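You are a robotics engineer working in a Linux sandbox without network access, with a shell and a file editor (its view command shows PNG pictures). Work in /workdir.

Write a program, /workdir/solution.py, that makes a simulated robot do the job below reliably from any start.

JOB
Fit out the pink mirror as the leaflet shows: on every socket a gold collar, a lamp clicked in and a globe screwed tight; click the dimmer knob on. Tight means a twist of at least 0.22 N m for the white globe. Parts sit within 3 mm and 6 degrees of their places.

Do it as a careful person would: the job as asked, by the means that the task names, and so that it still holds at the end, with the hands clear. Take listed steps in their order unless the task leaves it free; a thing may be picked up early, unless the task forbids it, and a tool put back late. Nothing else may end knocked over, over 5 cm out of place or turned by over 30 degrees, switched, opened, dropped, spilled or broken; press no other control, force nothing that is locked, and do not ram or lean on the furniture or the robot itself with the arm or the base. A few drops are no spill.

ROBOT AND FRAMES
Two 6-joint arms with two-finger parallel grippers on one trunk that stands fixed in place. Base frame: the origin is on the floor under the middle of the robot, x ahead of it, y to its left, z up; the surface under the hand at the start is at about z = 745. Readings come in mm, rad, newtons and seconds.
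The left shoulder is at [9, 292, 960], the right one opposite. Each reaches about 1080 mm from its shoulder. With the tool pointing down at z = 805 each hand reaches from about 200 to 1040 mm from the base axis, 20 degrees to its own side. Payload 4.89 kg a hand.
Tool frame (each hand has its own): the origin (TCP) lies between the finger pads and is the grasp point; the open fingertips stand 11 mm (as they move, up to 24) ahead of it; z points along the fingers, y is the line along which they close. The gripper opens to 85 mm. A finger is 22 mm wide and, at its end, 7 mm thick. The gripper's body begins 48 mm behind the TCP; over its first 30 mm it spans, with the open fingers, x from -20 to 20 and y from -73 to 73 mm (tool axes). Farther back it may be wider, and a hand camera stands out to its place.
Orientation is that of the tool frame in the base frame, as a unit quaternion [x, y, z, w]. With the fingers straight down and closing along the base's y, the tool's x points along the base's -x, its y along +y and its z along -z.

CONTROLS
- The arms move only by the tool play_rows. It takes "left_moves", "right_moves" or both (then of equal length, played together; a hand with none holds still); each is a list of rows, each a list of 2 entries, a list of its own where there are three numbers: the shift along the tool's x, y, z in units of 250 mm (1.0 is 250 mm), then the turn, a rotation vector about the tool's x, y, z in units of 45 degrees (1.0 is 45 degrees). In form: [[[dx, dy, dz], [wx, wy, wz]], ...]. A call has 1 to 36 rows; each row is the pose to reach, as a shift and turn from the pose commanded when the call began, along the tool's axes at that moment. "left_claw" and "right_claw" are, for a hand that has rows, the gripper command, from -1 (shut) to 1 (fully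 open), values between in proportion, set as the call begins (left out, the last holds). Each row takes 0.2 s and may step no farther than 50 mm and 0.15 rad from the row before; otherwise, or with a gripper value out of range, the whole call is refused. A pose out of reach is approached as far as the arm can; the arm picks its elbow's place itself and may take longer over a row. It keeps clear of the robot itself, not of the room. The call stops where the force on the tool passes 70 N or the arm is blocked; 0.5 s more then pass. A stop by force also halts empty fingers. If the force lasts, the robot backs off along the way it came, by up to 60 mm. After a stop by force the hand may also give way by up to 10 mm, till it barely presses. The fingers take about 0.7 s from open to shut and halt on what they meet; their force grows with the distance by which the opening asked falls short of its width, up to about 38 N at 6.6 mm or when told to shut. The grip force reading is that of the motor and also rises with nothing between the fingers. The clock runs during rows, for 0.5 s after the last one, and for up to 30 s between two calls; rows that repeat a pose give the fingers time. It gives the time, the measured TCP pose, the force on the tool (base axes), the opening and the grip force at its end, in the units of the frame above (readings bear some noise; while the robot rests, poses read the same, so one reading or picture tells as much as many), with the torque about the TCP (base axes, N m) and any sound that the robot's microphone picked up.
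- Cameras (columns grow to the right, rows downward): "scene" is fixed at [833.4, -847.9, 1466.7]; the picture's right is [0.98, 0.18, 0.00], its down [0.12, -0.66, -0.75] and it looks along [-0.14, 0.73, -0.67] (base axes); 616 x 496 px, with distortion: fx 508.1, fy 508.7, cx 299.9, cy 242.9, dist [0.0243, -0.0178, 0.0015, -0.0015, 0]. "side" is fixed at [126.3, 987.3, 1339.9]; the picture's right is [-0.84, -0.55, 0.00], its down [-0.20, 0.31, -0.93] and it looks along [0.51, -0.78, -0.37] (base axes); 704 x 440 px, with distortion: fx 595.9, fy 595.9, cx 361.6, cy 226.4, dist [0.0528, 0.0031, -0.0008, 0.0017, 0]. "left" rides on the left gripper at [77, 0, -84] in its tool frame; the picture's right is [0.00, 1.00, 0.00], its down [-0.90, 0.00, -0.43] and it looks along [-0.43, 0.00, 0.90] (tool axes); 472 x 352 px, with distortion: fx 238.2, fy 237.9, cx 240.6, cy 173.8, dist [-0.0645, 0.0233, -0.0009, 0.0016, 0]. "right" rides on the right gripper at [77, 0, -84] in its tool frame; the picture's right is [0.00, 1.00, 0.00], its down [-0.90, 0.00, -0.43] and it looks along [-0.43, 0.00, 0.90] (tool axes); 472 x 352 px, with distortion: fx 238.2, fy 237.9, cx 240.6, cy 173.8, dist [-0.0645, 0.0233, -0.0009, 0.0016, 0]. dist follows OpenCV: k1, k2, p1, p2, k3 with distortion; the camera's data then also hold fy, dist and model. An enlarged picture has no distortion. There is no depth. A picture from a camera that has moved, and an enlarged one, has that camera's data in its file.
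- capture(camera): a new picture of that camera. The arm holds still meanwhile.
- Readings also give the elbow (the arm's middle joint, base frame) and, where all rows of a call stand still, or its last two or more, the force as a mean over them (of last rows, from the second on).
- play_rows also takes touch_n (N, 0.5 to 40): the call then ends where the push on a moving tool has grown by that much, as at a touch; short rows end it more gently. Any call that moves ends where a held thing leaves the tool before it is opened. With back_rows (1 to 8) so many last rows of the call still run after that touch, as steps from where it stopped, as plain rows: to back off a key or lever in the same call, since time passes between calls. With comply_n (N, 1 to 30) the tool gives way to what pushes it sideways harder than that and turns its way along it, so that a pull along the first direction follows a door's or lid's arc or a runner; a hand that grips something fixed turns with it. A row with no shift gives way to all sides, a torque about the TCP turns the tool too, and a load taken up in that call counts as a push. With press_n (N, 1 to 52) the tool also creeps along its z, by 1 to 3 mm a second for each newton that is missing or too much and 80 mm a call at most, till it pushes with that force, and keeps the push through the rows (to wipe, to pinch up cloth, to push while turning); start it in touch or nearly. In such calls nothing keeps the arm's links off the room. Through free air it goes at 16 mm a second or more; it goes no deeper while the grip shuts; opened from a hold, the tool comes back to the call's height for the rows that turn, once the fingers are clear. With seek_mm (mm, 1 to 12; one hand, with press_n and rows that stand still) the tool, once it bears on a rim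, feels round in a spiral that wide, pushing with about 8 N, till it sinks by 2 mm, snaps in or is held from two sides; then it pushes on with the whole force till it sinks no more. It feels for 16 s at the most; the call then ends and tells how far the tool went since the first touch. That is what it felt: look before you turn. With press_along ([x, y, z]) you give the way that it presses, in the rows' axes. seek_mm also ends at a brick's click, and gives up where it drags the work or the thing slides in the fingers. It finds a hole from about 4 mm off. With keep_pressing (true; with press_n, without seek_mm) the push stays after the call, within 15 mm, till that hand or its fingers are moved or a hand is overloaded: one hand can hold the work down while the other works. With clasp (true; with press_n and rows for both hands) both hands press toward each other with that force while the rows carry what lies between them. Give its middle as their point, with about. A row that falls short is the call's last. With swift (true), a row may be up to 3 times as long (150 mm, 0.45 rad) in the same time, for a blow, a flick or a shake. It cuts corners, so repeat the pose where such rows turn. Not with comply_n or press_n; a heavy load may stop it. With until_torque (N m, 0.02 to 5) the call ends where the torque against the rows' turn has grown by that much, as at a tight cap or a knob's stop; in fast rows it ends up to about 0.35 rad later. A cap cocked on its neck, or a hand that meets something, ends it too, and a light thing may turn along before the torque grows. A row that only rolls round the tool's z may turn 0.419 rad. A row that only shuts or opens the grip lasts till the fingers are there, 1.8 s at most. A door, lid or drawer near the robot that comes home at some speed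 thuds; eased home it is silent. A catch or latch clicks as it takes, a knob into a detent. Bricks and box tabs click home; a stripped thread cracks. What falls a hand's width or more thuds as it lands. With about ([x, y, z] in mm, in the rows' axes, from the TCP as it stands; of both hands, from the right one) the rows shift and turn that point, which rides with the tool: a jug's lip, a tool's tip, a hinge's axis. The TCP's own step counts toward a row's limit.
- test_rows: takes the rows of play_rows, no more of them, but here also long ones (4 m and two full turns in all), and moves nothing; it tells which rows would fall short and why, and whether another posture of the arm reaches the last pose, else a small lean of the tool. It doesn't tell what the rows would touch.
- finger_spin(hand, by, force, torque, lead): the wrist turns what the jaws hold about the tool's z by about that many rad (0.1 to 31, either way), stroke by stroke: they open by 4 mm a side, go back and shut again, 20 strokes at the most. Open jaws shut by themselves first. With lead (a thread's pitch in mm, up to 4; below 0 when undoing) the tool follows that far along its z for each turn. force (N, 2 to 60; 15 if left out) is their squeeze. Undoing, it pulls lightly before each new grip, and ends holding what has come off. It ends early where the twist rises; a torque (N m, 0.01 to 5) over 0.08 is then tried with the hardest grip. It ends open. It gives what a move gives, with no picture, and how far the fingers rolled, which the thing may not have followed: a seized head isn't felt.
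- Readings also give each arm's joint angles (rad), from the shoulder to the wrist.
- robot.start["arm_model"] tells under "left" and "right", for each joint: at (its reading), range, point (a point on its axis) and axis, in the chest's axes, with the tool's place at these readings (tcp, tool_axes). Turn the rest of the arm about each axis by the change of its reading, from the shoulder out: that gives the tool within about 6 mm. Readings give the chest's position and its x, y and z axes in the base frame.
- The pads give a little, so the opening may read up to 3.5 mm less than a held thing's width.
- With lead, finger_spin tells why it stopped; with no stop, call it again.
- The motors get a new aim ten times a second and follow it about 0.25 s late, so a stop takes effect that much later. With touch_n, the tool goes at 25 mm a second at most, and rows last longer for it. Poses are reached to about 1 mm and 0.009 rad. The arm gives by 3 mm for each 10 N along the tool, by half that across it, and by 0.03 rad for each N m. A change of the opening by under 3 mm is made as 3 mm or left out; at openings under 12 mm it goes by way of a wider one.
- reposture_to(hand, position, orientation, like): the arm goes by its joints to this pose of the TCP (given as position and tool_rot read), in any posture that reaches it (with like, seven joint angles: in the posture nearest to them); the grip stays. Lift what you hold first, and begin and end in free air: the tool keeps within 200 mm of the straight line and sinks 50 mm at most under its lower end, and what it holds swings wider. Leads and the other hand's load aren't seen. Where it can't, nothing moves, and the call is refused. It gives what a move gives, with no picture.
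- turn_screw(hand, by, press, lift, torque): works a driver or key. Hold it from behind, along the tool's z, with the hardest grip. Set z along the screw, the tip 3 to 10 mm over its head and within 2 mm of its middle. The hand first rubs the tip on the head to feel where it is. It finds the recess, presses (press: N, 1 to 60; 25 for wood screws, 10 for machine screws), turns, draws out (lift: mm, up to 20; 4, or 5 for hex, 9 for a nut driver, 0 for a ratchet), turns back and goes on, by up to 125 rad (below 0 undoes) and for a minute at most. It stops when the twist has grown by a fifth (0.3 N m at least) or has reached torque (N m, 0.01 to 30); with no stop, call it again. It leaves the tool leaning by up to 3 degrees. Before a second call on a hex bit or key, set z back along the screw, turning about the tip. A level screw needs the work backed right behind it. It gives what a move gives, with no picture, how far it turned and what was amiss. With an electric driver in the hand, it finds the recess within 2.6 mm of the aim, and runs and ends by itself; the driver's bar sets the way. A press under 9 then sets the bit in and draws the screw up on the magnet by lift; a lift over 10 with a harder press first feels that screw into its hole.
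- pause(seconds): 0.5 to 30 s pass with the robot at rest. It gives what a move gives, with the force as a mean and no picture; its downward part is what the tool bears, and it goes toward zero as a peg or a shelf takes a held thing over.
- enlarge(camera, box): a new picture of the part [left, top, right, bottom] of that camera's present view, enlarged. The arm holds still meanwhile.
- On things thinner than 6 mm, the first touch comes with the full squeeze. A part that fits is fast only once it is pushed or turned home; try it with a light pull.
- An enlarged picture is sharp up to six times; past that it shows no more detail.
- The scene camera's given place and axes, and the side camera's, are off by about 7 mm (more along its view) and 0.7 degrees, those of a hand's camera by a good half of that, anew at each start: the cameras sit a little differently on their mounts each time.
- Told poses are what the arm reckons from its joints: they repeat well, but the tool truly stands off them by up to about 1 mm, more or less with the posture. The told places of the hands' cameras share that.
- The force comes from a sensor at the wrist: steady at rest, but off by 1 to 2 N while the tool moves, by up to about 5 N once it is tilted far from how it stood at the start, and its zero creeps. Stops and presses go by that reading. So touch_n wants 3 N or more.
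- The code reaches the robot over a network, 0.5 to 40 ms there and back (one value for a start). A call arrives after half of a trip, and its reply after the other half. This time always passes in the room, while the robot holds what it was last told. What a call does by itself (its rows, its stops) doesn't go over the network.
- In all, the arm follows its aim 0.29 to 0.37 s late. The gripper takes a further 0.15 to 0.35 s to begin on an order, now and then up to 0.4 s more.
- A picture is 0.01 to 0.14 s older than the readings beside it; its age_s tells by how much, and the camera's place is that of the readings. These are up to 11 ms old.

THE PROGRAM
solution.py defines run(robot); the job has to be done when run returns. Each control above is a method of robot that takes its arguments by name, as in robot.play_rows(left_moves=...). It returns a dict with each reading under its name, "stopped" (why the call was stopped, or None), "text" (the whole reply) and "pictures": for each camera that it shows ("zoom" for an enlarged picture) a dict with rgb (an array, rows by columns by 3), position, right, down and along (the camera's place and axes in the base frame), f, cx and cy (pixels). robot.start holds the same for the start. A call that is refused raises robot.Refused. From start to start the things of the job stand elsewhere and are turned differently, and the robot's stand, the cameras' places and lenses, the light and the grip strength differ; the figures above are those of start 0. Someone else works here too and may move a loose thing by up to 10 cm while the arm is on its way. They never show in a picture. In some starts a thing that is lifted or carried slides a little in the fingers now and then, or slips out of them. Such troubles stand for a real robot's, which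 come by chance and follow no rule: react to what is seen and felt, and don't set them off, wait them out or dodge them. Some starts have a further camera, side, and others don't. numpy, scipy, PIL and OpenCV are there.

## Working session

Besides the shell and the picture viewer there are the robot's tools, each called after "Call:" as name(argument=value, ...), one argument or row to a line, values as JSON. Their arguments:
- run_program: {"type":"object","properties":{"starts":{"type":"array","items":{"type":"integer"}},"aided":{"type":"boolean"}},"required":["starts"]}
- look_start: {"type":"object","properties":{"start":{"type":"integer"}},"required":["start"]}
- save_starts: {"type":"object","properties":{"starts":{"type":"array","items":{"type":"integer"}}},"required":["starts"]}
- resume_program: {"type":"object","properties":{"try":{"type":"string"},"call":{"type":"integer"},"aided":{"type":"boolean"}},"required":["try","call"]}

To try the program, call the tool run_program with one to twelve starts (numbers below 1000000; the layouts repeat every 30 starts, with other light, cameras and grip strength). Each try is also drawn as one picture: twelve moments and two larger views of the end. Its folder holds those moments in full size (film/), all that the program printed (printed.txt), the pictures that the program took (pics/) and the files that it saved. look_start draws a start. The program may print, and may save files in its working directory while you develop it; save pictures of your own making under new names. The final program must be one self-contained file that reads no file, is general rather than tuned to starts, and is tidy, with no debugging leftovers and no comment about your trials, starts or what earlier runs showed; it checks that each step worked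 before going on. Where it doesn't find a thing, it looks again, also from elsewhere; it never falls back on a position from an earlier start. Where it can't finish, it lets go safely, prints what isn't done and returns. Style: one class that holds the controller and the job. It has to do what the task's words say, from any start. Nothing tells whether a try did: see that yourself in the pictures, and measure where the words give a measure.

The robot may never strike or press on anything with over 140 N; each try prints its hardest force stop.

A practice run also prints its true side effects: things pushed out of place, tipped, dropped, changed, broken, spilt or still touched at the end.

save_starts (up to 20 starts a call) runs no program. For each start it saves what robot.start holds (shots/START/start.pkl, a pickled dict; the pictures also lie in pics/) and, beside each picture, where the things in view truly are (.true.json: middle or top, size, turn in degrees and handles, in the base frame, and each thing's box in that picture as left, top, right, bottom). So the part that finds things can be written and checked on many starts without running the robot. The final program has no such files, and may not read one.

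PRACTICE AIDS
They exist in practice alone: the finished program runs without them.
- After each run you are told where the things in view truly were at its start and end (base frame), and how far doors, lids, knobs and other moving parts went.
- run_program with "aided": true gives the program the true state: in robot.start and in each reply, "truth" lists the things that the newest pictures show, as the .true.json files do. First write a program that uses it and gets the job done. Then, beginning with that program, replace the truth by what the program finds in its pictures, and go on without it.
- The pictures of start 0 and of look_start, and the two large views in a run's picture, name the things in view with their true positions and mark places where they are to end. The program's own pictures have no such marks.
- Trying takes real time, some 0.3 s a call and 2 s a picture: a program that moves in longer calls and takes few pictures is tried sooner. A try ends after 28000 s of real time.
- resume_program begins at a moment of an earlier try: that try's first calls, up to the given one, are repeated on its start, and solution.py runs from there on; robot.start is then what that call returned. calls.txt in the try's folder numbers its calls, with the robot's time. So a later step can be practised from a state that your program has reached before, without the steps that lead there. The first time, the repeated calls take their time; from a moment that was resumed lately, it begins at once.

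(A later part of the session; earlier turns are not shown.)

```bash
cd /workdir && cat src/b_job.py
```

```text
class MirrorFitter:
    """Drives both arms through the job. A step that goes wrong raises RuntimeError."""

    def __init__(self, robot):
        self.robot = robot
        self.now = dict(robot.start)
        self.arms = {hand: self.read_arm(hand) for hand in HANDS}
        self.aim = {hand: self.pose(hand) for hand in HANDS}
        self.held = {hand: None for hand in HANDS}
        self.level = 745.0 - TABLE
        self.mat = self.mirror = None
        self.things = []
        self.fitted = {kind: set() for kind in PLACES}
        self.slack_globes = set()
        self.searches = self.mishaps = self.pulls = 0

    # ------------------------------------------------------------ arms

    def read_arm(self, hand):
        """The arm's joints in the base frame, and its camera's place and lens."""
        told, picture = self.now["arm_model"][hand], self.now["pictures"][hand]
        chest = Record(p=np.array(self.now["chest position"]), R=np.array(self.now["chest axes"]).T)
        camera = place_camera(picture, np.zeros(6))
        return Record(rest=np.array(told["at"]), limits=np.array(told["range"]),
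                      pivots=placed(chest, np.array(told["point"])),
                      axes=np.array(told["axis"]) @ chest.R.T,
                      tool=compose(chest, Record(p=np.array(told["tcp"]),
                                                 R=np.array(told["tool_axes"]).T)),
                      camera=relative(self.pose(hand), Record(p=camera.eye, R=camera.axes)),
                      sense=np.sign(np.dot(told["axis"][6], told["tool_axes"][2])),
                      lens=camera, mount=np.zeros(6), white=table_colour(picture))

    def call(self, control, **arguments):
        reply = getattr(self.robot, control)(**arguments)
        self.now.update(reply)
        return reply

    def pose(self, hand):
        return Record(p=np.array(self.now[hand + "_position"], float),
                      R=Rotation.from_quat(self.now[hand + "_tool_rot"]).as_matrix())

    def width(self, hand):
        return self.now[hand + "_width"]

    def outward(self, hand, point):
        """The level direction from the arm's foot to a point."""
        return unit((point - self.arms[hand].pivots[0]) * [1, 1, 0])

    def joints(self, hand, p, R):
        """The joint angles for a pose of the TCP, or None if it lies out of reach."""
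        arm = self.arms[hand]
        change = np.zeros(7)
        change[0] = arm.axes[0, 2] * (bearing(p - arm.pivots[0]) - bearing(arm.tool.p - arm.pivots[0]))
        for _ in range(25):
            link, axes, pivots = Record(p=np.zeros(3), R=np.eye(3)), [], []
            for axis, pivot, turn in zip(arm.axes, arm.pivots, rot(arm.axes * change[:, None])):
                axes.append(link.R @ axis)
                pivots.append(placed(link, pivot))
                link = compose(link, Record(p=pivot - turn @ pivot, R=turn))
            tool, axes = compose(link, arm.tool), np.array(axes[:6])
            error = np.r_[(p - tool.p) / 300, R[:, 2] - tool.R[:, 2]]
            if np.linalg.norm(error) < 2e-3:
                q = arm.rest + change
                roll = rotvec(tool.R.T @ R)[2] * arm.sense
                q[6] = (q[6] + roll + np.pi) % (2 * np.pi) - np.pi
                room = np.minimum(q - arm.limits[:, 0], arm.limits[:, 1] - q)
                return q if q[3] > 0.17 and room.min() >= 0 and room[6] > 0.06 else None
            jacobian = np.hstack([np.cross(axes, tool.p - pivots[:6]) / 300, np.cross(axes, tool.R[:, 2])])
            step = np.linalg.solve(jacobian @ jacobian.T + 1e-3 * np.eye(6), jacobian @ error)
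            change[:6] += step / max(1, 2 * np.abs(step).max())
        return None

    def reaches(self, hand, p, R):
        return self.joints(hand, p, R) is not None

    def nearest(self, hand, p, R):
        """This pose, drawn toward the arm's foot as far as its reach and the leaflet demand."""
        for back in (0, 4, 8, 14, 20, 26, 33, 42, 60, 90, 130, 180):
            pose = Record(p=p - self.outward(hand, p) * back, R=R)
            blocked = self.mat and self.in_leaflet(placed(pose, hand_outline(0, 0)), 10).any()
            if not blocked and self.reaches(hand, pose.p, R):
                return pose
        return Record(p=p, R=R)

    def downward(self, hand, point, yaw=0.0):
        """Fingers down, with the camera toward the arm's foot or turned from there by yaw."""
        return frame(-UP, -spin(yaw) @ self.outward(hand, point))

    def play(self, hand, poses, opening=None, **options):
        """Send the tool through these poses, one row each, and return the last reply."""
        if opening is not None:
            options[hand + "_claw"] = float(np.clip(opening / 42.5 - 1, -1, 1))
        while poses:
            rows, turned, last = [], 0.0, self.aim[hand]
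            for pose in poses[:36]:
                turned += np.linalg.norm(rotvec(last.R.T @ pose.R))
                if turned > 3.05:
                    break
                row, last = relative(self.aim[hand], pose), pose
                rows.append([(row.p / 250).tolist(), (rotvec(row.R) * 4 / np.pi).tolist()])
            reply = self.call("play_rows", **{hand + "_moves": rows}, **options)
            poses, self.aim[hand] = poses[len(rows):], last
            if reply["stopped"]:
                self.aim[hand] = self.pose(hand)
                break
        return reply

    def move(self, hand, *goals, opening=None, rest=0):
        """Go through free air in straight legs, rolling the way that the wrist allows."""
        off = relative(self.aim[hand], self.pose(hand))
        if np.linalg.norm(off.p) > 3 or np.linalg.norm(rotvec(off.R)) > 0.02:
            self.aim[hand] = self.pose(hand)
        last, wrist, poses = self.aim[hand], self.now[hand + "_joint angles"][6], []
        sense = self.arms[hand].sense
        for goal in goals:
            tilt = swing(last.R[:, 2], goal.R[:, 2])
            roll = rotvec((rot(tilt) @ last.R).T @ goal.R)[2]
            q = self.joints(hand, goal.p, goal.R)
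            if q is not None:
                roll += 2 * np.pi * round((sense * (q[6] - wrist) - roll) / (2 * np.pi))
                wrist = q[6]
            count = int(max(np.linalg.norm(goal.p - last.p) / 48,
                            np.hypot(roll, np.linalg.norm(tilt)) / 0.145)) + 1
            poses += [Record(p=last.p + (goal.p - last.p) * u, R=rot(tilt * u) @ last.R @ spin(roll * u))
                      for u in np.arange(1, count + 1) / count]
            last = goal
        reply = self.play(hand, poses + poses[-1:] * rest, opening)
        if reply["stopped"]:
            raise RuntimeError(f"the {hand} hand was stopped: {reply['stopped']}")
        if np.linalg.norm(self.pose(hand).p - last.p) > 15:
            raise RuntimeError(f"the {hand} hand fell short of its goal")

    def settle(self, hand, *goals):
        """Go to a pose, then take out the error that the arm is left with if that is large."""
        self.move(hand, *goals, rest=2)
        error = relative(self.pose(hand), goals[-1])
        if np.linalg.norm(error.p) > 1 or np.linalg.norm(rotvec(error.R)) > 0.015:
            self.play(hand, [compose(self.aim[hand], error)] * 2)

    def slide(self, hand, shift, step=15.0, **options):
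        """Shift the tool in a straight line, in rows of at most this step."""
        count, start = int(np.linalg.norm(shift) / step) + 1, self.aim[hand]
        return self.play(hand, [Record(p=start.p + shift * k / count, R=start.R)
                                for k in range(1, count + 1)], **options)

    def feel(self, hand, goal, step=5.0):
        """Take the TCP gently toward a point, and tell whether it touched something on the way."""
        return bool(self.slide(hand, goal - self.pose(hand).p, step, touch_n=5)["stopped"])

    def set_grip(self, hand, opening):
        self.play(hand, [self.aim[hand]], opening)

    def route(self, hand, goal):
        """Way points to a pose: up, across clear of the leaflet, and down."""
        here, height = self.aim[hand], self.level + TRAVEL
        ends = [shifted(end, UP * max(0, height - end.p[2])) for end in (here, goal)]
        camera_path = np.linspace(ends[0].p, ends[1].p, 12) + UP * 60
        if self.mat and self.in_leaflet(camera_path, 115).any():
            ends[1:1] = [shifted(end, -self.mat.R[:, 0] * max(0, relative(self.mat, end).p[0] - self.mat.half[0]))
                         for end in ends]
        points, last = [], here
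        for end in [self.nearest(hand, end.p, end.R) for end in ends]:
            if np.linalg.norm(end.p - last.p) > 1 and np.linalg.norm(end.p - goal.p) > 1:
                points.append(end)
            last = end
        return points + [goal]

    def park(self, hand):
        spot_ = np.array([450.0, 740 * SIDE[hand], self.level + TRAVEL + 50])
        if apart(self.aim[hand].p, spot_) > 20:
            self.move(hand, *self.route(hand, Record(p=spot_, R=self.downward(hand, spot_))))

    def travel(self, hand, goal, opening=None, rest=0):
        """Take one hand to a pose, with the other one out of its way."""
        self.park(OTHER[hand])
        self.move(hand, *self.route(hand, goal), opening=opening, rest=rest)

    # ------------------------------------------------------------ looking

    def look(self, hand, point=None, half=None):
        """A view from the hand's camera of half mm to either side of a point, or of everything."""
        arm = self.arms[hand]
        size = np.array(arm.lens.picture["rgb"].shape[1::-1])
        box = np.r_[0, 0, size]
        if point is not None:
            camera = compose(self.pose(hand), arm.camera)
            local = (point - camera.p) @ camera.R
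            span = size / size[0] * np.clip(half * arm.lens.focus / local[2], size[0] / 12, size[0] / 2)
            middle = np.clip(local[:2] / local[2] * arm.lens.focus + arm.lens.centre, span, size - span)
            box = np.r_[middle - span, middle + span]
        picture = self.robot.enlarge(camera=hand, box=[int(round(edge)) for edge in box])["pictures"]["zoom"]
        view = develop(place_camera(picture, arm.mount), arm.white)
        other = self.pose(OTHER[hand])
        nearer = np.sign((view.eye - other.p) @ other.R[:, 1])
        for owner, side in ((hand, 1), (hand, -1), (OTHER[hand], nearer)):
            mask_out(view, placed(self.pose(owner), finger_corners(self.width(owner), side)))
        return view

    def look_down(self, hand, point, height, half, yaw=0.0, aside=0.0, back=0.0):
        """Bring the camera to a height over a point and view it."""
        R = self.downward(hand, point, yaw)
        eye = point + R @ [0.21 * height + back, aside, -height]
        self.travel(hand, self.nearest(hand, eye - R @ self.arms[hand].camera.p, R),
                    None if self.held[hand] else 85, rest=2)
        return self.look(hand, point, half)

    def variation(self):
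        """A turn that changes with each mishap, so that a second look differs from the first."""
        return (0.0, 0.5, -0.5)[self.mishaps % 3]

    def hand_for(self, point):
        return "left" if point[1] > 0 else "right"

    def floor(self, points, margin=0.0):
        """The height of the table, the mat or the mirror's face under the points."""
        return self.level + np.where(within(points, self.mirror, margin), FACE,
                                     np.where(within(points, self.mat, margin), 0, TABLE))

    def in_leaflet(self, points, margin=0.0):
        """Whether the points lie in or behind the leaflet that leans at the back of the mat."""
        local = (points - self.mat.p) @ self.mat.R
        depth = local[..., 0] - self.mat.half[0] - 8 + margin
        return (((depth > 0.5 * (local[..., 2] - TABLE)) & (np.abs(local[..., 1]) < 208 + margin))
                | (depth > 190))

    def find_mat(self, views):
        step = 2.0
        ground = lattice(np.arange(250, 1150, step), np.arange(-750, 750, step), self.level)
        blue = ndimage.binary_opening(mosaic(views, ground, "blue") > 0.4, iterations=2)
        labels, count = ndimage.label(blue)
        sizes = np.bincount(labels[blue], minlength=count + 1)
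        if sizes.sum() * step ** 2 < 40000:
            raise RuntimeError("the mat is not in view")
        points = ground[sizes[labels] > 0.15 * sizes.max()][:, :2].astype(np.float32)
        centre, sides, degrees = cv2.minAreaRect(points)
        yaw = np.radians(degrees) + (np.pi / 2 if sides[0] > sides[1] else 0)
        self.mat = Record(p=np.r_[centre, self.level], R=spin((yaw + np.pi / 2) % np.pi - np.pi / 2),
                          half=np.sort(sides) / 2 + step / 2)

    def find_mirror(self, views):
        """Match the pink frame over the whole mat, then fit the edge of the glass."""
        step, half = 4.0, np.array([112.5, 145.0])
        ground = self.mat.p + lattice(np.arange(-440, 360, step), np.arange(-480, 480, step), FACE)
        pink = mosaic(views, ground, "pink") * ~self.in_leaflet(ground - UP * FACE)
        patch, best = square(50 * step, 101), (0, None)
        for yaw in turns(90):
            R = spin(yaw)
            band = (within(patch, Record(p=0 * UP, R=R, half=half))
                    & ~within(patch, Record(p=R[:, 0] * 21, R=R, half=np.array([81, 84]))))
            near = within(patch, Record(p=0 * UP, R=R, half=half + 25))
            match = cv2.matchTemplate(pink, (1.7 * band - 0.7 * near).astype(np.float32), cv2.TM_CCORR)
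            row, column = np.unravel_index(match.argmax(), match.shape)
            if match.max() / band.sum() > best[0]:
                best = match.max() / band.sum(), Record(p=ground[row + 50, column + 50] - UP * FACE, R=R)
        if best[0] < 0.35:
            raise RuntimeError("the mirror is not in view")
        glass = fit(GLASS, views, *scatter(best[1], square(7, 3), np.outer([-0.04, 0, 0.04], UP)),
                    (8, 4, 2), FLAT)
        self.mirror = Record(p=glass.p, R=glass.R, half=half)

    def relocate_mirror(self, hand):
        self.find_mirror([self.look_down(hand, self.mirror.p + UP * FACE, 300, 300, aside=aside)
                          for aside in (-50, 50)])
        self.things = [thing for thing in self.things if not within(thing.core, self.mirror)]

    def post(self, place):
        return Record(p=placed(self.mirror, POSTS[place]), R=self.mirror.R)

    def seat(self, kind, place):
        return Record(p=np.r_[self.post(place).p[:2], self.level + HOME[kind]], R=self.mirror.R)

    def fixtures(self):
        """Points on each of the posts and the parts that have been fitted to them."""
        return ([self.post(place).p + STUMP * (1 if place < 6 else 0.3) for place in range(len(POSTS))]
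                + [placed(self.seat(kind, place), SKINS[kind])
                   for kind, places in self.fitted.items() for place in places])

    def get_bearings(self):
        """Find the mat and the mirror from high over the front of the table."""
        for x, lean in ((430, 0.26), (520, 0.1), (380, 0.4)):
            views = []
            for hand in HANDS:
                R = frame([np.sin(lean), 0, -np.cos(lean)], [-1, 0, 0])
                self.move(hand, Record(p=np.array([x, 230 * SIDE[hand], self.level + 330]), R=R), opening=85)
            for hand in HANDS:
                self.arms[hand].white = table_colour(self.look(hand).picture)
                views.append(self.look(hand))
            try:
                self.find_mat(views)
                self.find_mirror(views)
                return views
            except RuntimeError as trouble:
                print(f"Looking again: {trouble}")
        raise RuntimeError("the mirror was not found")

    def touch_level(self, hand, place):
        """Learn the mat's height, as this arm reckons it, by a touch on the top of a socket."""
        top = self.post(place).p
        self.travel(hand, Record(p=top + UP * (fingertip(0) + 18), R=self.downward(hand, top)), 0)
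        touched = self.feel(hand, top + UP * (fingertip(0) - 14), 3)
        level = self.pose(hand).p[2] - fingertip(0) - SOCKET_TOP
        self.move(hand, shifted(self.aim[hand], UP * 30))
        if not touched or abs(level - self.level) > 8:
            raise RuntimeError("the socket was not felt where it was seen")
        self.level = self.mat.p[2] = self.mirror.p[2] = level

    def adjust_camera(self, hand, views, doubt):
        """Find the camera's mount and the mirror's place that best explain views of sockets."""
        arm, sightings = self.arms[hand], []
        for place, view in views:
            vars(view).update(vars(place_camera(view.picture, arm.mount)))
            seen = fit(SOCKET, [view], *scatter(self.post(place), square(doubt, 7)),
                       (doubt / 3, doubt / 6, doubt / 12), FLAT)
            if seen.quality > 0.25:
                sightings.append((place, view.picture, project(view, seen.p)))
        if len(sightings) < 7:
            raise RuntimeError("too few sockets were seen")

        def misses(x):
            mirror, errors = Record(p=self.mirror.p + np.r_[x[6:8], 0], R=spin(x[8]) @ self.mirror.R), []
            for place, picture, pixel in sightings:
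                view, top = place_camera(picture, x[:6]), placed(mirror, POSTS[place])
                errors.append((project(view, top) - pixel) * np.linalg.norm(top - view.eye) / view.focus)
            return np.r_[np.ravel(errors), x[:3] / 30, x[3:6] * 15]

        found = least_squares(misses, np.r_[arm.mount, 0, 0, 0], loss="soft_l1", f_scale=0.3,
                              x_scale=[1, 1, 1, 0.005, 0.005, 0.005, 1, 1, 0.005])
        if np.median(np.abs(found.fun)) > 0.5:
            raise RuntimeError("the views of the sockets disagree")
        arm.mount = found.x[:6]
        self.mirror.p = self.mirror.p + np.r_[found.x[6:8], 0]
        self.mirror.R = spin(found.x[8]) @ self.mirror.R

    def calibrate(self, hand):
        """Work out how the camera sits on its mount from views of the sockets at several turns."""
        arm, views = self.arms[hand], []
        places = sorted(range(6), key=lambda place: apart(self.post(place).p, arm.pivots[0]))[:4]
        middle = np.mean([self.post(place).p for place in places[:2]], 0)
        for yaw, height in ((-1.7, 190), (0, 280), (0, 190), (1.7, 190)):
            R = self.downward(hand, middle, yaw + self.variation())
            self.travel(hand, self.nearest(hand, middle + UP * (height - 84) - R[:, 0] * 10, R), 85, rest=3)
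            camera = compose(self.pose(hand), arm.camera)
            for place in places:
                local = relative(camera, self.post(place)).p
                if abs(local[0]) < 0.8 * local[2] and -0.6 < local[1] / local[2] < 0.3:
                    views.append((place, self.look(hand, self.post(place).p, 35)))
        self.adjust_camera(hand, views, 12)
        self.touch_level(hand, places[0])
        self.adjust_camera(hand, views, 4)

    def prepare(self):
        """Find the mirror, calibrate both cameras on it and list the loose things."""
        views = self.get_bearings()
        for hand, view in zip(HANDS, views):
            self.calibrate(hand)
            vars(view).update(vars(place_camera(view.picture, self.arms[hand].mount)))
        self.find_mat(views)
        for hand, centre in self.patches():
            self.scan(hand, centre)

    def globe_poses(self, core):
        """The ways in which a globe with its ball here can have the rim of its neck on the ground."""
        if core[2] > self.floor(core, 12) + 28.5:
            return [(0, 1, 0)]
        rim = np.array([SHAPES["globe"].core, 15.3])
        floors = self.floor(core + circle(30, 0, 12))
        heights = core[2] - np.unique(np.linspace(floors.min(), floors.max(), 3))
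        tilts = bearing(rim) + np.arccos(np.clip(heights / np.linalg.norm(rim), -1, 1))
        return [(np.degrees(tilt), 60, 0) for tilt in tilts]

    def recognise(self, kind, views, eye, point):
        """The pose that best suits a thing of this kind, seen from an eye in line with a point."""
        shape, floor, reaches = SHAPES[kind], self.floor(point), (5, 3, 1.5, 0.8)

        def on_sight_line(height):
            return eye + (point - eye) * (floor + height - eye[2]) / (point - eye)[2]

        def resting(hold):
            return fit(shape, views, *guesses(shape, shape.poses, on_sight_line), reaches, hold)

        if kind == "holder":
            thing = resting(FLAT)
        elif len(views) == 1:
            thing = resting((0.02, 0.02, 1, 2e4, 2e4, 2))
        elif kind == "globe":
            ball = fit(BALL, views, *guesses(BALL, [(0, 1, 13), (0, 1, 22), (0, 1, 31)], on_sight_line), reaches)
            core = placed(ball, UP * BALL.core)
            thing = fit(shape, views, *guesses(shape, self.globe_poses(core), lambda height: core),
                        reaches[1:], (0.02, 0.02, 0.02, 3e3, 3e3, 2))
        else:
            poses = shape.poses + shape.odd_poses
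            first = fit(shape, views, *guesses(shape, poses, on_sight_line), reaches)
            core = placed(first, UP * shape.core)
            thing = fit(shape, views, *guesses(shape, poses, lambda height: core), reaches[1:])
            if first.quality > thing.quality + 0.03:
                thing = first
            if kind == "lamp":
                level = resting((0.02, 0.02, 300, 2e4, 2e4, 2))
                thing = level if level.quality > max(0.3, thing.quality - 0.13) else thing
            if angle(thing.R[:, 2], UP) < STANDING[kind]:
                thing.p, thing.R = placed(thing, UP * shape.core) - UP * shape.core, np.eye(3)
        thing.kind, thing.core, thing.failures = kind, placed(thing, UP * shape.core), 0
        return thing

    def take_stock(self, views, centre, half):
        """Bring the list of loose things up to date from some views, and return what they show."""
        step, found = 2.0, []
        ground = centre * [1, 1, 0] + lattice(*[np.arange(-half, half, step)] * 2)
        ground[..., 2] = ndimage.gaussian_filter(self.floor(ground), 4)
        for body in self.fixtures():
            for view in views:
                mask_out(view, body[::5])
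        for kind in SHAPES:
            tried = []
            for view in views:
                for point in spot(kind, view, ground, step):
                    if self.in_leaflet(point, 5) or any(apart(point, old) < 0.7 * RADIUS[kind] for old in tried):
                        continue
                    tried.append(point)
                    thing = self.recognise(kind, views, view.eye, point)
                    if (thing.quality > 0.3 and closure(SHAPES[kind], views, thing) > 0.55
                            and self.lies_loose(thing, views)):
                        found.append(thing)
        kept = []
        for thing in sorted(found, key=lambda thing: -thing.quality):
            if not any(self.overlap(thing, other) for other in kept):
                kept.append(thing)
        seen = list(kept)
        for old in self.things:
            same = [thing for thing in seen if self.overlap(thing, old)]
            for thing in same:
                thing.failures = max(thing.failures, old.failures)
            if not same and (old.kind == "holder" or apart(old.core, centre) > 30):
                kept.append(old)
        self.things = kept
        return seen

    def lies_loose(self, thing, views):
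        """Whether a find is well in view and rests where a loose thing can."""
        rim = thing.core + circle(RADIUS[thing.kind], 0, 6)
        lowest = (thing.p + SKINS[thing.kind][::7] @ thing.R.T)[:, 2].min() - self.floor(thing.core, 20)
        return (any(shows(view, rim).sum() >= 5 for view in views) and -50 < lowest < 28
                and thing.core[2] > self.level + TABLE - 3 and not self.in_leaflet(thing.core, 5))

    def overlap(self, a, b):
        if {a.kind, b.kind} == {"lamp", "holder"}:
            return False
        return any(apart(one.core, point) < RADIUS[other.kind] + 2 for one, other in ((a, b), (b, a))
                   for point in (other.core, (other.core + other.p) / 2, other.p))

    def patches(self, shift=0.0):
        """The hands and the middles of the patches in which the table is looked over."""
        back = self.mat.half[0] + shift
        return [(hand, placed(self.mat, np.array([back + x, SIDE[hand] * (y + 1.5 * shift), 0])))
                for hand in HANDS[::-1] for y, xs in ((160, (-390, -190, 0)), (460, (0, -190, -390)))
                for x in xs]

    def scan(self, hand, centre, yaw=0.0):
        self.take_stock([self.look_down(hand, centre, 330, 200, yaw)], centre, 260)

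    def loose(self, kind):
        return [thing for thing in self.things if thing.kind == kind]

    def vacant(self, kind):
        """The places that still lack this kind of part."""
        return [place for place in PLACES[kind] if place not in self.fitted[kind]]

    def search(self, kind, near):
        """Look the table over, outward from a point, until enough parts of a kind are known."""
        self.searches += 1
        shift, yaw = ((0, 0.0), (-95, 0.7), (45, -0.7))[self.searches % 3]
        patches = sorted(self.patches(shift), key=lambda patch: apart(patch[1], near))
        for hand, centre in [(self.hand_for(near), np.r_[near[:2], self.level])] + patches:
            self.scan(hand, centre, yaw)
            if sum(thing.failures < 3 for thing in self.loose(kind)) >= len(self.vacant(kind)):
                return

    def close_up(self, hand, thing):
        """What lies round a thing, as measured in near views. A slender lamp takes a third view."""
        point = np.r_[thing.core[:2], self.floor(thing.core)]
        offsets = [(-45, 0), (45, 0)] + [(0, 70)] * (thing.kind == "lamp")
        views = [self.look_down(hand, point, 245, 105, self.variation(), *offset) for offset in offsets]
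        return self.take_stock(views, point, 120)
```

```bash
cd /workdir && cat src/b_work.py
```

```text
    # ------------------------------------------------------------ planning

    def relief(self, thing, half=130):
        """A function that tells how high all else stands within a margin of points near a thing."""
        ground = thing.core + square(half, 2 * half + 1)
        heights = self.floor(ground).astype(np.float32)
        clouds = self.fixtures()
        for other in self.things:
            if other is not thing:
                clouds.append(placed(other, SKINS[other.kind]))
                if other.kind == "lamp" and other.R[2, 2] > 0.9:
                    clouds.append(other.p + 1.3 * STUMP)
        cloud = np.vstack(clouds)
        cells = np.rint(cloud[:, :2] - ground[0, 0, :2]).astype(int)
        keep = ((cells >= 0) & (cells <= 2 * half)).all(1)
        np.maximum.at(heights, tuple(cells[keep].T), cloud[keep, 2])

        def height(points, margin):
            disc = cv2.getStructuringElement(cv2.MORPH_ELLIPSE, (2 * margin + 1,) * 2)
            under = np.clip(np.rint(points[..., :2] - ground[0, 0, :2]).astype(int), 0, 2 * half)
            return cv2.dilate(heights, disc)[under[..., 0], under[..., 1]]

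        return height

    def grips(self, thing):
        """Each hand's best grip on a thing for each use, weighed by how near it comes to others."""
        grips, height = ways_to_grip(thing.kind, thing.R[:, 2]), self.relief(thing)
        points = np.array([thing.p + grip.offset + hand_outline(grip.width, grip.opening) @ grip.R.T
                           for grip in grips])
        costs = np.array([grip.cost for grip in grips])
        for margin, penalty in ((-8, 200), (-2, CLASH + 1), (2, 4), (7, 4)):
            costs += penalty * self.in_leaflet(points, margin).any(1)
        for margin, air, penalty, per_mm in ((1, 0.6, CLASH + 1, 5), (2, 0.9, 4, 0), (4, 0.9, 1.5, 0)):
            depth = (height(points, margin) + air - points[..., 2]).max(1)
            costs += (depth > 0) * (penalty + per_mm * depth)
        best = []
        for hand in HANDS:
            outward, uses, too_far = self.outward(hand, thing.core), set(), set()
            if (apart(thing.core, self.arms[OTHER[hand]].pivots[0]) < ELBOW_ROOM or not any(
                    self.reaches(hand, thing.core + UP * 60, frame(lean * outward - UP, -outward))
                    for lean in (0, 0.7))):
                continue
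            turned = costs + 0.3 * np.array([grip.R[:, 0] @ outward for grip in grips])
            for index in np.argsort(turned):
                grip = Record(**vars(grips[index]), hand=hand, thing=thing, p=thing.p + grips[index].offset)
                if turned[index] > 150 or len(uses) == 2:
                    break
                if grip.use not in uses and grip.R.tobytes() not in too_far:
                    grip.way = grip.R[:, 2] if grip.use == "fit" else -UP
                    if self.reaches(hand, grip.p - grip.way * 50, grip.R):
                        grip.cost = turned[index]
                        best.append(grip)
                        uses.add(grip.use)
                    else:
                        too_far.add(grip.R.tobytes())
        return best

    def serves(self, hand, place, beyond=0.0):
        """Whether this hand can work upright on a place of the mirror."""
        top = self.post(place).p
        above = np.r_[top[:2], self.level + CLEAR["globe"] + 43] + self.outward(hand, top) * beyond
        return self.reaches(hand, above, self.downward(hand, top))

    def choose(self, things, places):
        """The best grip on any of these things, with the place that its part is to go to.

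        Its place is None if the part must first be set down elsewhere.
        """
        served = {hand: [place for place in places if self.serves(hand, place)] for hand in HANDS}
        options = [grip for thing in things for grip in self.grips(thing)]
        if not options:
            for thing in things:
                thing.failures += 2
            raise RuntimeError(f"no {things[0].kind} can be reached")
        for grip in options:
            grip.fitter = OTHER[grip.hand] if grip.use == "pass" else grip.hand
            grip.place = None
            if grip.use != "shift" and served[grip.fitter]:
                grip.place = max(served[grip.fitter], key=lambda place: (
                    place not in served[OTHER[grip.fitter]], self.post(place).p[0]))

        def cost(grip):
            thing = grip.thing
            if grip.place is None:
                detour = 20 + 20 * (thing.kind == "lamp" and grip.use == "fit")
            else:
                rivals = sum(other.fitter == grip.fitter and other.place is not None for other in options)
                detour = 0.7 * rivals - 4 * (grip.place not in served[OTHER[grip.fitter]])
            return (grip.cost + detour + 12 * thing.failures + 100 * max(0, 0.45 - thing.quality)
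                    - 40 * within(thing.core, self.mirror))

        return min(options, key=cost)

    def free_spots(self, near):
        """Level, open spots that both hands reach, the handiest first."""
        front = self.mat.half[0] + 100
        spots = placed(self.mat, lattice(np.arange(-front, 60, 10), np.arange(-400, 401, 10)).reshape(-1, 3))
        spots[:, 2] = self.floor(spots, 48)
        good = (spots[:, 2] == self.floor(spots, -32)) & ~within(spots, self.mirror, 60)
        for hand in HANDS:
            distance = apart(spots, self.arms[hand].pivots[0])
            good &= (distance > ELBOW_ROOM + 20) & (distance < 860)
        room = np.min([apart(spots, thing.core) - RADIUS[thing.kind] for thing in self.things]
                      + [np.full(len(spots), 60.0)], 0)
        cost = apart(spots, near) + 8 * (self.level - spots[:, 2]) + 30 * (60 - room)
        return spots[good][np.argsort(cost[good])]

    # ------------------------------------------------------------ handling

    def part(self, hand):
        """The pose of the part in this hand."""
        return compose(self.pose(hand), self.held[hand])

    def tool_for(self, hand, origin, R):
        """The pose of the tool, turned like R, that has the held part's origin at this point."""
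        return Record(p=origin - R @ self.held[hand].p, R=R)

    def close_on(self, hand, kind, pose, width):
        """Shut the fingers on a part that has this pose and should be this wide."""
        self.set_grip(hand, 0)
        if abs(self.width(hand) - width) > 4:
            raise RuntimeError(f"the {hand} hand did not get the {kind}")
        part = relative(self.pose(hand), pose)
        return Record(p=part.p, R=part.R, kind=kind, width=self.width(hand))

    def check_hold(self, hand):
        if abs(self.width(hand) - self.held[hand].width) > 4.5:
            raise RuntimeError(f"the {self.held[hand].kind} is no longer properly held")

    def let_go(self, hand, back=45.0):
        """Open a little and back off along the fingers."""
        self.held[hand] = None
        self.set_grip(hand, max(self.width(hand) + 13, 32))
        self.aim[hand] = self.pose(hand)
        goal = shifted(self.aim[hand], -self.aim[hand].R[:, 2] * back)
        self.move(hand, self.nearest(hand, goal.p, goal.R), rest=1)

    def pick(self, grip):
        hand, thing, shape = grip.hand, grip.thing, UNTINTED[grip.thing.kind]
        self.travel(hand, shifted(grip, -grip.way * 48), grip.opening, rest=2)
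        views = [self.look(hand, thing.core, 50)]
        seen = fit(shape, views, *scatter(thing, square(2, 3)), (2, 1, 0.6),
                   (0.02, 0.02, 30, 3000, 3000, 300))
        shift = (placed(seen, UP * shape.core) - thing.core) * [1, 1, 0]
        if seen.quality < 0.25 or closure(shape, views, seen) < 0.3 or np.linalg.norm(shift) > 4:
            raise RuntimeError(f"the {thing.kind} is not where it was")
        if self.feel(hand, grip.p + shift):
            if np.linalg.norm(self.pose(hand).p - grip.p - shift) > 2.5:
                raise RuntimeError(f"the fingers met something beside the {thing.kind}")
            self.slide(hand, -grip.way * 0.6)
        part = self.held[hand] = self.close_on(hand, thing.kind, shifted(thing, shift), grip.width)
        middle = np.clip((relative(self.pose(hand), grip).p - part.p) @ part.R[:, 2], 0, shape.core)
        part.p[1] = -part.R[1, 2] * (shape.core if shape.ball else middle)
        self.things = [other for other in self.things if other is not thing]
        self.move(hand, shifted(self.aim[hand], UP * 45))
        self.check_hold(hand)

    def nudge(self, hand, thing, by=25.0):
        """Push a hemmed-in part toward open ground with shut fingers, if there is a way to."""
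        height, body = self.relief(thing), placed(thing, SKINS[thing.kind][::5])
        pushes = []
        for way in heading(turns(24)):
            side = np.cross(UP, way)
            R = frame(-UP, side if side @ self.outward(hand, thing.core) < 0 else -side)
            path = np.outer(np.linspace(0, by + 4, 8), way)[:, None]
            ahead = (body - thing.core)[np.abs((body - thing.core) @ side) < 12] @ way
            start = thing.core + way * (ahead.min() - 11.5)
            fingers = start + path + hand_outline(0, 0) @ R.T
            start[2] += (height(fingers, 2) + 0.8 - fingers[..., 2]).max()
            bite = body[:, 2].max() - start[2] + fingertip(0)
            if (bite > 3 and (height(body + path[2:], 1) < body[:, 2] + 3).all()
                    and not self.in_leaflet(fingers, 1).any() and self.reaches(hand, start + UP * 40, R)):
                around = thing.core + way * by + circle(RADIUS[thing.kind] + 20, 0, 24)
                crowding = np.mean(height(around, 4) > body[:, 2].min() + 4)
                pushes.append(Record(p=start, R=R, way=way,
                                     cost=20 * crowding - min(bite, 8) + 0.5 * abs(way @ thing.R[:, 2])))
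        if pushes:
            push = min(pushes, key=lambda push: push.cost)
            self.travel(hand, shifted(push, UP * 40), 0)
            if self.feel(hand, push.p):
                self.slide(hand, UP)
            self.slide(hand, push.way * (by + 4), 4, touch_n=15)
            self.move(hand, shifted(self.aim[hand], UP * 45 - push.way * 2))
            thing.p, thing.core, thing.failures = thing.p + push.way * by, thing.core + push.way * by, 0
        return bool(pushes)

    def set_down(self, hand):
        """Lay the held part on a free spot, the way that it would rest."""
        part, spots = self.held[hand], self.free_spots(self.pose(hand).p)
        for _ in range(3):
            if not len(spots):
                break
            place, R = spots[0], self.downward(hand, spots[0])
            axis = R @ part.R[:, 2]
            resting = UP if axis[2] > 0.7 else unit(axis * [1, 1, 0]) + UP * 0.14 * (part.kind == "globe")
            turn = swing(axis, resting)
            R = rot(turn / max(1, np.linalg.norm(turn) / 0.65)) @ R
            points = np.vstack([placed(part, SKINS[part.kind]), hand_outline(round(part.width), round(part.width))])
            goal = Record(p=place - R @ placed(part, UP * SHAPES[part.kind].core), R=R)
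            goal.p[2] = place[2] - (points @ R[2]).min()
            self.travel(hand, shifted(goal, UP * 45))
            if self.feel(hand, goal.p - UP * 7) and self.pose(hand).p[2] < goal.p[2] + 7:
                thing = self.part(hand)
                thing.kind, thing.core = part.kind, placed(thing, UP * SHAPES[part.kind].core)
                thing.quality, thing.failures = 0.6, 0
                self.things.append(thing)
                self.slide(hand, UP * 0.5)
                return self.let_go(hand)
            spots = spots[apart(spots, place) > 70]
        raise RuntimeError(f"there is no free spot for the {part.kind}")

    def meeting(self, side_hand, spread):
        """Where two hands meet, and the two directions, this far apart, in which they point there."""
        point = np.array([max(420, self.mirror.p[0] - 175), 0, self.level + 135])
        lean = SIDE[side_hand] * spread / 2
        return point, *(np.array([0, way * np.sin(lean), -np.cos(lean)]) for way in (-1, 1))

    def look_at_held(self, camera, hand):
        part, kind = self.part(hand), self.held[hand].kind
        return self.look(camera, placed(part, UP * (SHAPES[kind].core - 5)), 1.2 * RADIUS[kind] + 24)

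    def update_held(self, hand, seen):
        if seen.quality < 0.25:
            raise RuntimeError(f"the {self.held[hand].kind} is not seen in the {hand} hand")
        vars(self.held[hand]).update(vars(relative(self.pose(hand), seen)))

    def gauge(self, hand):
        """Measure the part in a hand with both cameras, and return the other camera's view.

        The two arms reckon a little differently, so that view is shifted until both agree.
        """
        kind, part, axes = self.held[hand].kind, self.part(hand), self.pose(hand).R.T
        own, other = (self.look_at_held(camera, hand) for camera in (hand, OTHER[hand]))
        across = unit(np.cross(own.eye - part.p, other.eye - part.p))
        shape, reaches = BALL if kind == "globe" else UNTINTED[kind], (3.5, 2, 1, 0.5)
        tried = scatter(part, square(4, 3)[..., :2] @ axes[::2], np.outer([0, 0.25, -0.25], axes[1]), shape.core)
        others = [Record(**dict(vars(other), eye=other.eye + across * slip)) for slip in range(-3, 4)]
        seen, other = max(((fit(shape, [own, view], *tried, reaches), view) for view in others),
                          key=lambda each: each[0].quality)
        if kind == "globe":
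            tried = scatter(seen, 0 * UP, square(1.1, 17).reshape(-1, 3) @ seen.R.T, shape.core)
            seen = fit(UNTINTED[kind], [own, other], *tried, reaches[1:] + reaches[-1:])
        self.update_held(hand, seen)
        return other

    def find_blade(self, hand, view):
        """Measure which way a held lamp's blade faces, and tell whether the view shows its end."""
        lamp = self.part(hand)
        tried = scatter(lamp, 0 * UP, np.outer(turns(18) / 2, lamp.R[:, 2]))
        blade = fit(BLADED_LAMP, [view], *tried, (1.2, 0.7, 0.4, 0.4), (0.3, 0.3, 0.3, 30, 30, 30))
        self.held[hand].R = self.pose(hand).R.T @ frame(lamp.R[:, 2], blade.R[:, 0])
        along, across, _ = np.abs((view.eye - blade.p) @ blade.R)
        return across < 1.2 * along

    def gauge_for_fitting(self, hand):
        """Measure a part that is held along its axis. A lamp is rolled to show its blade end on."""
        view, tool = self.gauge(hand), self.aim[hand]
        if self.held[hand].kind == "lamp" and not self.find_blade(hand, view):
            self.move(hand, Record(p=tool.p, R=tool.R @ spin(-np.copysign(1.4, tool.R[2, 1]))), rest=2)
            self.find_blade(hand, self.gauge(hand))

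    def has_slid(self, hand):
        """Measure the part with the hand's own camera, and tell whether it has moved in the fingers."""
        kind, part, axes = self.held[hand].kind, self.part(hand), self.pose(hand).R.T
        tilts = [0] if kind in ("lamp", "globe") else [0, 0.15, -0.15, 0.35, -0.35]
< truncated lines 267-268 >
...ied, (3.5, 2, 1, 0.5),
                   (0.02, 0.02, 10 if kind == "lamp" else 0.02, 200, 200, 1e6))
        self.update_held(hand, seen)
        return np.linalg.norm(axes[::2] @ (seen.p - part.p)) > 2.6 or angle(seen.R[:, 2], part.R[:, 2]) > 0.07

    def show(self, hand):
        """Hold a part that is gripped along its axis up to the other hand's camera."""
        viewer = OTHER[hand]
        point, toward, across = self.meeting(viewer, np.pi / 2)
        self.travel(hand, self.tool_for(hand, point, frame(across, [-1, 0, 0]) @ spin(self.variation())))
        self.move(viewer, *self.route(viewer, Record(p=point - toward * 55, R=frame(toward, across))),
                  opening=85, rest=3)
        self.check_hold(hand)
        self.gauge_for_fitting(hand)

    def hand_over(self, giver):
        """Let the other hand take the part from its top, along its axis."""
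        taker, part = OTHER[giver], self.held[giver]
        point, toward, across = self.meeting(giver, angle(UP, -part.R[:, 2]))
        width, depth, opening = {"lamp": (13.5, 37.3, 30), "globe": (44, 40, 62)}.get(part.kind, (25, 33, 40))
        self.travel(giver, self.tool_for(giver, point, frame(toward, across) @ frame(UP, -part.R[:, 2]).T))
        self.check_hold(giver)
        standby = Record(p=point - across * (depth + 55), R=frame(across, [-1, 0, 0]))
        self.move(taker, *self.route(taker, standby), opening=opening, rest=3)
        self.check_hold(giver)
        self.gauge(giver)
        if part.kind != "globe":
            edges = lattice([-11, 11], [0]).reshape(-1, 3) + UP * [[[fingertip(part.width)]], [[part.p[2] - 22]]]
            depth = max(depth, ((edges - part.p) @ part.R[:, 2]).max() + 1.5 + fingertip(width))
        if not 1.3 < angle(UP, -part.R[:, 2]) < 2.3 or depth > 44:
            raise RuntimeError(f"the {part.kind} lies badly in the {giver} hand")
        seen = self.part(giver)
        self.settle(taker, Record(p=placed(seen, UP * depth), R=frame(-seen.R[:, 2], [-1, 0, 0])))
        self.held[taker] = self.close_on(taker, part.kind, seen, width)
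        self.held[giver] = None
        self.set_grip(giver, part.width + 20)
        self.move(giver, shifted(self.aim[giver], -toward * (45 if part.kind == "globe" else 30)),
                  opening=85, rest=2)
        self.check_hold(taker)
        self.gauge_for_fitting(taker)

    # ------------------------------------------------------------ fitting

    def upright(self, hand, R):
        """The turn of the tool next to R with the held part upright and a blade along its slot."""
        part = self.held[hand]
        R = rot(swing(R @ part.R[:, 2], UP)) @ R
        if part.kind == "lamp":
            off = bearing(self.mirror.R[:, 1]) - bearing(R @ part.R[:, 0])
            R = spin((off + np.pi / 2) % np.pi - np.pi / 2) @ R
        return R

    def hover(self, hand, place, shape, rise=0.0):
        """Go over a place and return the middle of the shape that stands this high over its top."""
        for _ in range(2):
            post = shifted(self.post(place), UP * rise)
            R = self.downward(hand, post.p, 1.3 * (shape is LAMP_ON_SOCKET) + self.variation())
            R = frame(-UP, self.upright(hand, R)[:, 0]) if self.held[hand] else R
            self.travel(hand, self.nearest(hand, np.r_[post.p[:2], self.level + TRAVEL] - R[:, 0] * 20, R), rest=2)
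            view = self.look(hand, placed(post, UP * shape.core), 36)
            seen = fit(shape, [view], *scatter(post, square(4, 5)), (1.5, 0.8, 0.4), FLAT)
            if seen.quality > 0.3 and apart(seen.p, post.p) < 7:
                self.mirror.p = self.mirror.p + (seen.p - post.p) * [0.5, 0.5, 0]
                return seen.p
            self.relocate_mirror(hand)
            if not self.serves(hand, place):
                break
        raise RuntimeError("the place on the mirror was not found")

    def line_up(self, hand, place):
        """Bring the held part upright to just over its place, and return the middle of that."""
        part = self.held[hand]
        for _ in range(3):
            middle = self.hover(hand, place, {"globe": LAMP_ON_SOCKET, "knob": SHAFT}.get(part.kind, SOCKET))
            self.check_hold(hand)
            if not (self.has_slid(hand) and part.kind in ("lamp", "globe")):
                break
            self.show(hand)
        if angle(part.R[:, 2], -UP) > 0.45:
            raise RuntimeError(f"the {part.kind} has tipped in the fingers")
        R = self.upright(hand, self.aim[hand].R)
        goal = self.tool_for(hand, np.r_[middle[:2], self.level + CLEAR[part.kind]], R)
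        self.settle(hand, self.nearest(hand, goal.p + UP * 8, R), goal)
        return middle

    def short_of_home(self, hand):
        return self.part(hand).p[2] - self.level - HOME[self.held[hand].kind]

    def lower(self, hand, step):
        """Let the held part down until it touches, and return how far it is then from home."""
        self.feel(hand, self.pose(hand).p - UP * (self.short_of_home(hand) + 3), step)
        return self.short_of_home(hand)

    def press(self, hand, force, **options):
        """Push the held part straight down, ease off again, and tell whether it clicked."""
        R = self.aim[hand].R
        reply = self.play(hand, [self.aim[hand]] * 12, press_n=force, press_along=(-UP @ R).tolist(), **options)
        give = max(0, reply[hand + "_wrist_force"][2]) / 4.0
        self.aim[hand] = Record(p=self.pose(hand).p - UP * give, R=R)
        self.slide(hand, UP * give)
        return any(sound in reply["text"].partition("heard")[2] for sound in ("snap", "click"))

    def is_on(self, hand, kind, middle):
        """Whether the camera sees a part at home on the place with this middle."""
        shape, home = SHAPES[kind], Record(p=np.r_[middle[:2], self.level + HOME[kind]], R=np.eye(3))
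        view = self.look(hand, placed(home, UP * shape.core), RADIUS[kind] + 25)
        seen = fit(shape, [view], *scatter(home, square(2, 3)), (2, 1, 0.6), FLAT)
        return seen.quality > 0.28 and apart(seen.p, middle) < 2.5

    def seat_collar(self, hand, place):
        middle = self.line_up(hand, place)
        if self.lower(hand, 5) > 4:
            self.press(hand, 8, seek_mm=4)
            if self.lower(hand, 5) > 4:
                return False
        self.let_go(hand)
        if not self.is_on(hand, "collar", middle):
            raise RuntimeError("the collar does not sit on its socket")
        self.fitted["collar"].add(place)
        return True

    def click_in(self, hand, place):
        """Press a lamp or the knob home. If no click is heard, try it with a light pull."""
        self.line_up(hand, place)
        self.lower(hand, 2)
        clicked = self.press(hand, 25) or self.press(hand, 32, seek_mm=3)
        if not clicked:
            start = self.pose(hand).p
            clicked = (self.short_of_home(hand) < 2.5 and self.feel(hand, start + UP * 7, 1)
                       and self.pose(hand).p[2] < start[2] + 2)
        if clicked:
            self.fitted[self.held[hand].kind].add(place)
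            self.let_go(hand)
        return clicked

    def set_globe_on(self, hand, place):
        middle = self.line_up(hand, place)
        if self.lower(hand, 5) > 9:
            self.press(hand, 8, seek_mm=4)
            if self.lower(hand, 2) > 9:
                return False
        self.held[hand] = None
        self.fitted["globe"].add(place)
        self.slack_globes.add(place)
        self.screw_tight(hand, place, middle)
        return True

    def wrist_room(self, hand):
        """How far the wrist can still roll clockwise, as seen from above."""
        return WRIST - self.arms[hand].sense * self.now[hand + "_joint angles"][6]

    def roll(self, hand, by, step, rest=0, **options):
        """Roll the tool clockwise about its own axis, following the thread."""
        count = int(abs(by) / step) + 1
        poses = [compose(self.aim[hand], Record(p=UP * PITCH * turn / (2 * np.pi), R=spin(turn)))
                 for turn in np.arange(1, count + 1) * by / count]
        return self.play(hand, poses + poses[-1:] * rest, **options)

    def regrip(self, hand, middle, squeeze):
        """Open, wind the wrist back and close again, upright and centred; tell if a globe is felt."""
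        self.set_grip(hand, 56)
        self.move(hand, Record(p=np.r_[middle[:2], self.level + HOME["globe"] + 42],
                               R=frame(-UP, self.aim[hand].R[:, 0])))
        self.roll(hand, self.wrist_room(hand) - 2 * WRIST, 0.415)
        self.set_grip(hand, 44 - squeeze)
        return 41 < self.width(hand) < 48

    def tighten(self, hand):
        """Turn on in small steps, and tell whether the globe withstood the twist that is wanted."""
        twist = 0.0
        for _ in range(10):
            if self.wrist_room(hand) < 0:
                break
            twist = self.roll(hand, 0.1 if 0 < twist < 0.2 else 0.05, 0.04, rest=1)[hand + "_torque"][2]
            if twist > TIGHT:
                return True
        return False

    def screw_tight(self, hand, place, middle):
        """Screw down a globe that sits on its socket. A light grip bounds the twist on it."""
        squeeze, tight = 5.5, False
        for stroke in range(8):
            if not self.regrip(hand, middle, squeeze):
                self.fitted["globe"].discard(place)
                self.slack_globes.discard(place)
                raise RuntimeError("the globe is not on its socket")
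            if self.roll(hand, self.wrist_room(hand), 0.415 if stroke < 3 else 0.2, until_torque=0.2)["stopped"]:
                tight = self.tighten(hand)
                if tight:
                    break
            squeeze += 1.5 * (stroke > 2)
        self.let_go(hand)
        if not (tight and self.is_on(hand, "globe", middle)):
            raise RuntimeError("the globe is not screwed home")
        self.slack_globes.discard(place)

    def install(self, hand, place):
        kind = self.held[hand].kind
        attempt = {"collar": self.seat_collar, "globe": self.set_globe_on}.get(kind, self.click_in)
        for _ in range(3):
            if attempt(hand, place):
                return
            self.mishaps += 1
            self.move(hand, shifted(self.aim[hand], UP * 45))
            if kind in ("lamp", "globe"):
                self.show(hand)
        raise RuntimeError(f"the {kind} did not go home")

    # ------------------------------------------------------------ the job

    def pull_mirror(self, far):
        """Draw the mirror 20 mm nearer, by the socket opposite a place that is out of reach."""
        self.pulls += 1
        away = self.outward(self.hand_for(self.post(far).p), self.post(far).p)
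        top = min((self.post(place).p for place in range(6)), key=lambda top: unit(top - self.mirror.p) @ away)
        hand = self.hand_for(top)
        self.travel(hand, Record(p=top + UP * 65, R=self.downward(hand, top)), 70)
        if self.feel(hand, top + UP * 15):
            raise RuntimeError("the fingers met something beside the socket")
        self.set_grip(hand, 0)
        self.slide(hand, unit((top - self.mirror.p) * [1, 1, 0]) * 21, 2, touch_n=35)
        self.let_go(hand, 60)
        self.relocate_mirror(hand)

    def fit_one(self, kind):
        """Fit one more part of a kind, or move one to where it can be fitted from."""
        places = self.vacant(kind)
        for place in places + list(self.slack_globes):
            hands = [hand for hand in HANDS if self.serves(hand, place)]
            if not hands and self.pulls < 2:
                return self.pull_mirror(place)
            if hands and place in self.slack_globes:
                middle = self.hover(hands[0], place, SHAPES["globe"], HOME["globe"] - SOCKET_TOP + 2)
                return self.screw_tight(hands[0], place, middle)
        if not any(thing.failures < 3 for thing in self.loose(kind)):
            self.search(kind, self.mirror.p)
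        if not self.loose(kind):
            raise RuntimeError(f"no {kind} was found")
        grip = self.choose(self.loose(kind), places)
        wanted = grip.thing
        wanted.failures += 1
        there = [thing for thing in self.close_up(grip.hand, wanted)
                 if thing.kind == kind and apart(thing.core, wanted.core) < 30]
        if not there:
            raise RuntimeError(f"the {kind} is no longer there")
        grip = self.choose(there, places)
        if (grip.cost > CLASH or wanted.failures % 3 == 0) and self.nudge(grip.hand, grip.thing):
            return
        self.pick(grip)
        if grip.place is None:
            return self.set_down(grip.hand)
        if grip.use == "pass":
            self.hand_over(grip.hand)
        elif kind in ("lamp", "globe"):
            self.show(grip.hand)
        self.install(grip.fitter, grip.place)

    def free_hands(self):
        """Set down what the hands still hold, open them and draw them back."""
        for hand in sorted(HANDS, key=lambda hand: self.held[hand] is not None):
            self.aim[hand] = self.pose(hand)
            if self.held[hand] and self.width(hand) > 6:
                try:
                    self.set_down(hand)
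                    continue
                except RuntimeError as trouble:
                    print(f"Letting go: {trouble}")
            if self.held[hand] or self.aim[hand].p[2] < self.level + TRAVEL + 20:
                self.let_go(hand)

    def attempt(self, step, *arguments):
        """Take a step, and tell whether it went without a mishap."""
        try:
            step(*arguments)
            return True
        except (RuntimeError, self.robot.Refused) as trouble:
            print(f"Mishap: {trouble}")
            self.mishaps += 1
            return False

    def fit_all(self, kind):
        """Fit every part of a kind, and tell whether that succeeded."""
        for _ in range(4 * len(PLACES[kind]) + 6):
            if not self.attempt(self.fit_one, kind):
                near = min((self.pose(hand).p for hand in HANDS), key=lambda p: abs(p[1]))
                self.attempt(self.free_hands)
                if len(self.loose(kind)) < len(self.vacant(kind)):
                    self.attempt(self.search, kind, near)
            if not self.vacant(kind) and not self.slack_globes:
                return True
        return False

    def work(self):
        prepared = False
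        for _ in range(3):
            prepared = self.attempt(self.prepare)
            if prepared:
                break
            self.attempt(self.free_hands)
        done = prepared and all(self.fit_all(kind) for kind in PLACES)
        for hand in HANDS:
            self.attempt(self.park, hand)
        if done:
            print("The mirror is fitted out.")
        else:
            missing = ", ".join(f"{len(self.vacant(kind))} {kind}(s)" for kind in PLACES)
            print(f"Not done: {missing} still to fit, {len(self.slack_globes)} globe(s) not tight.")
```

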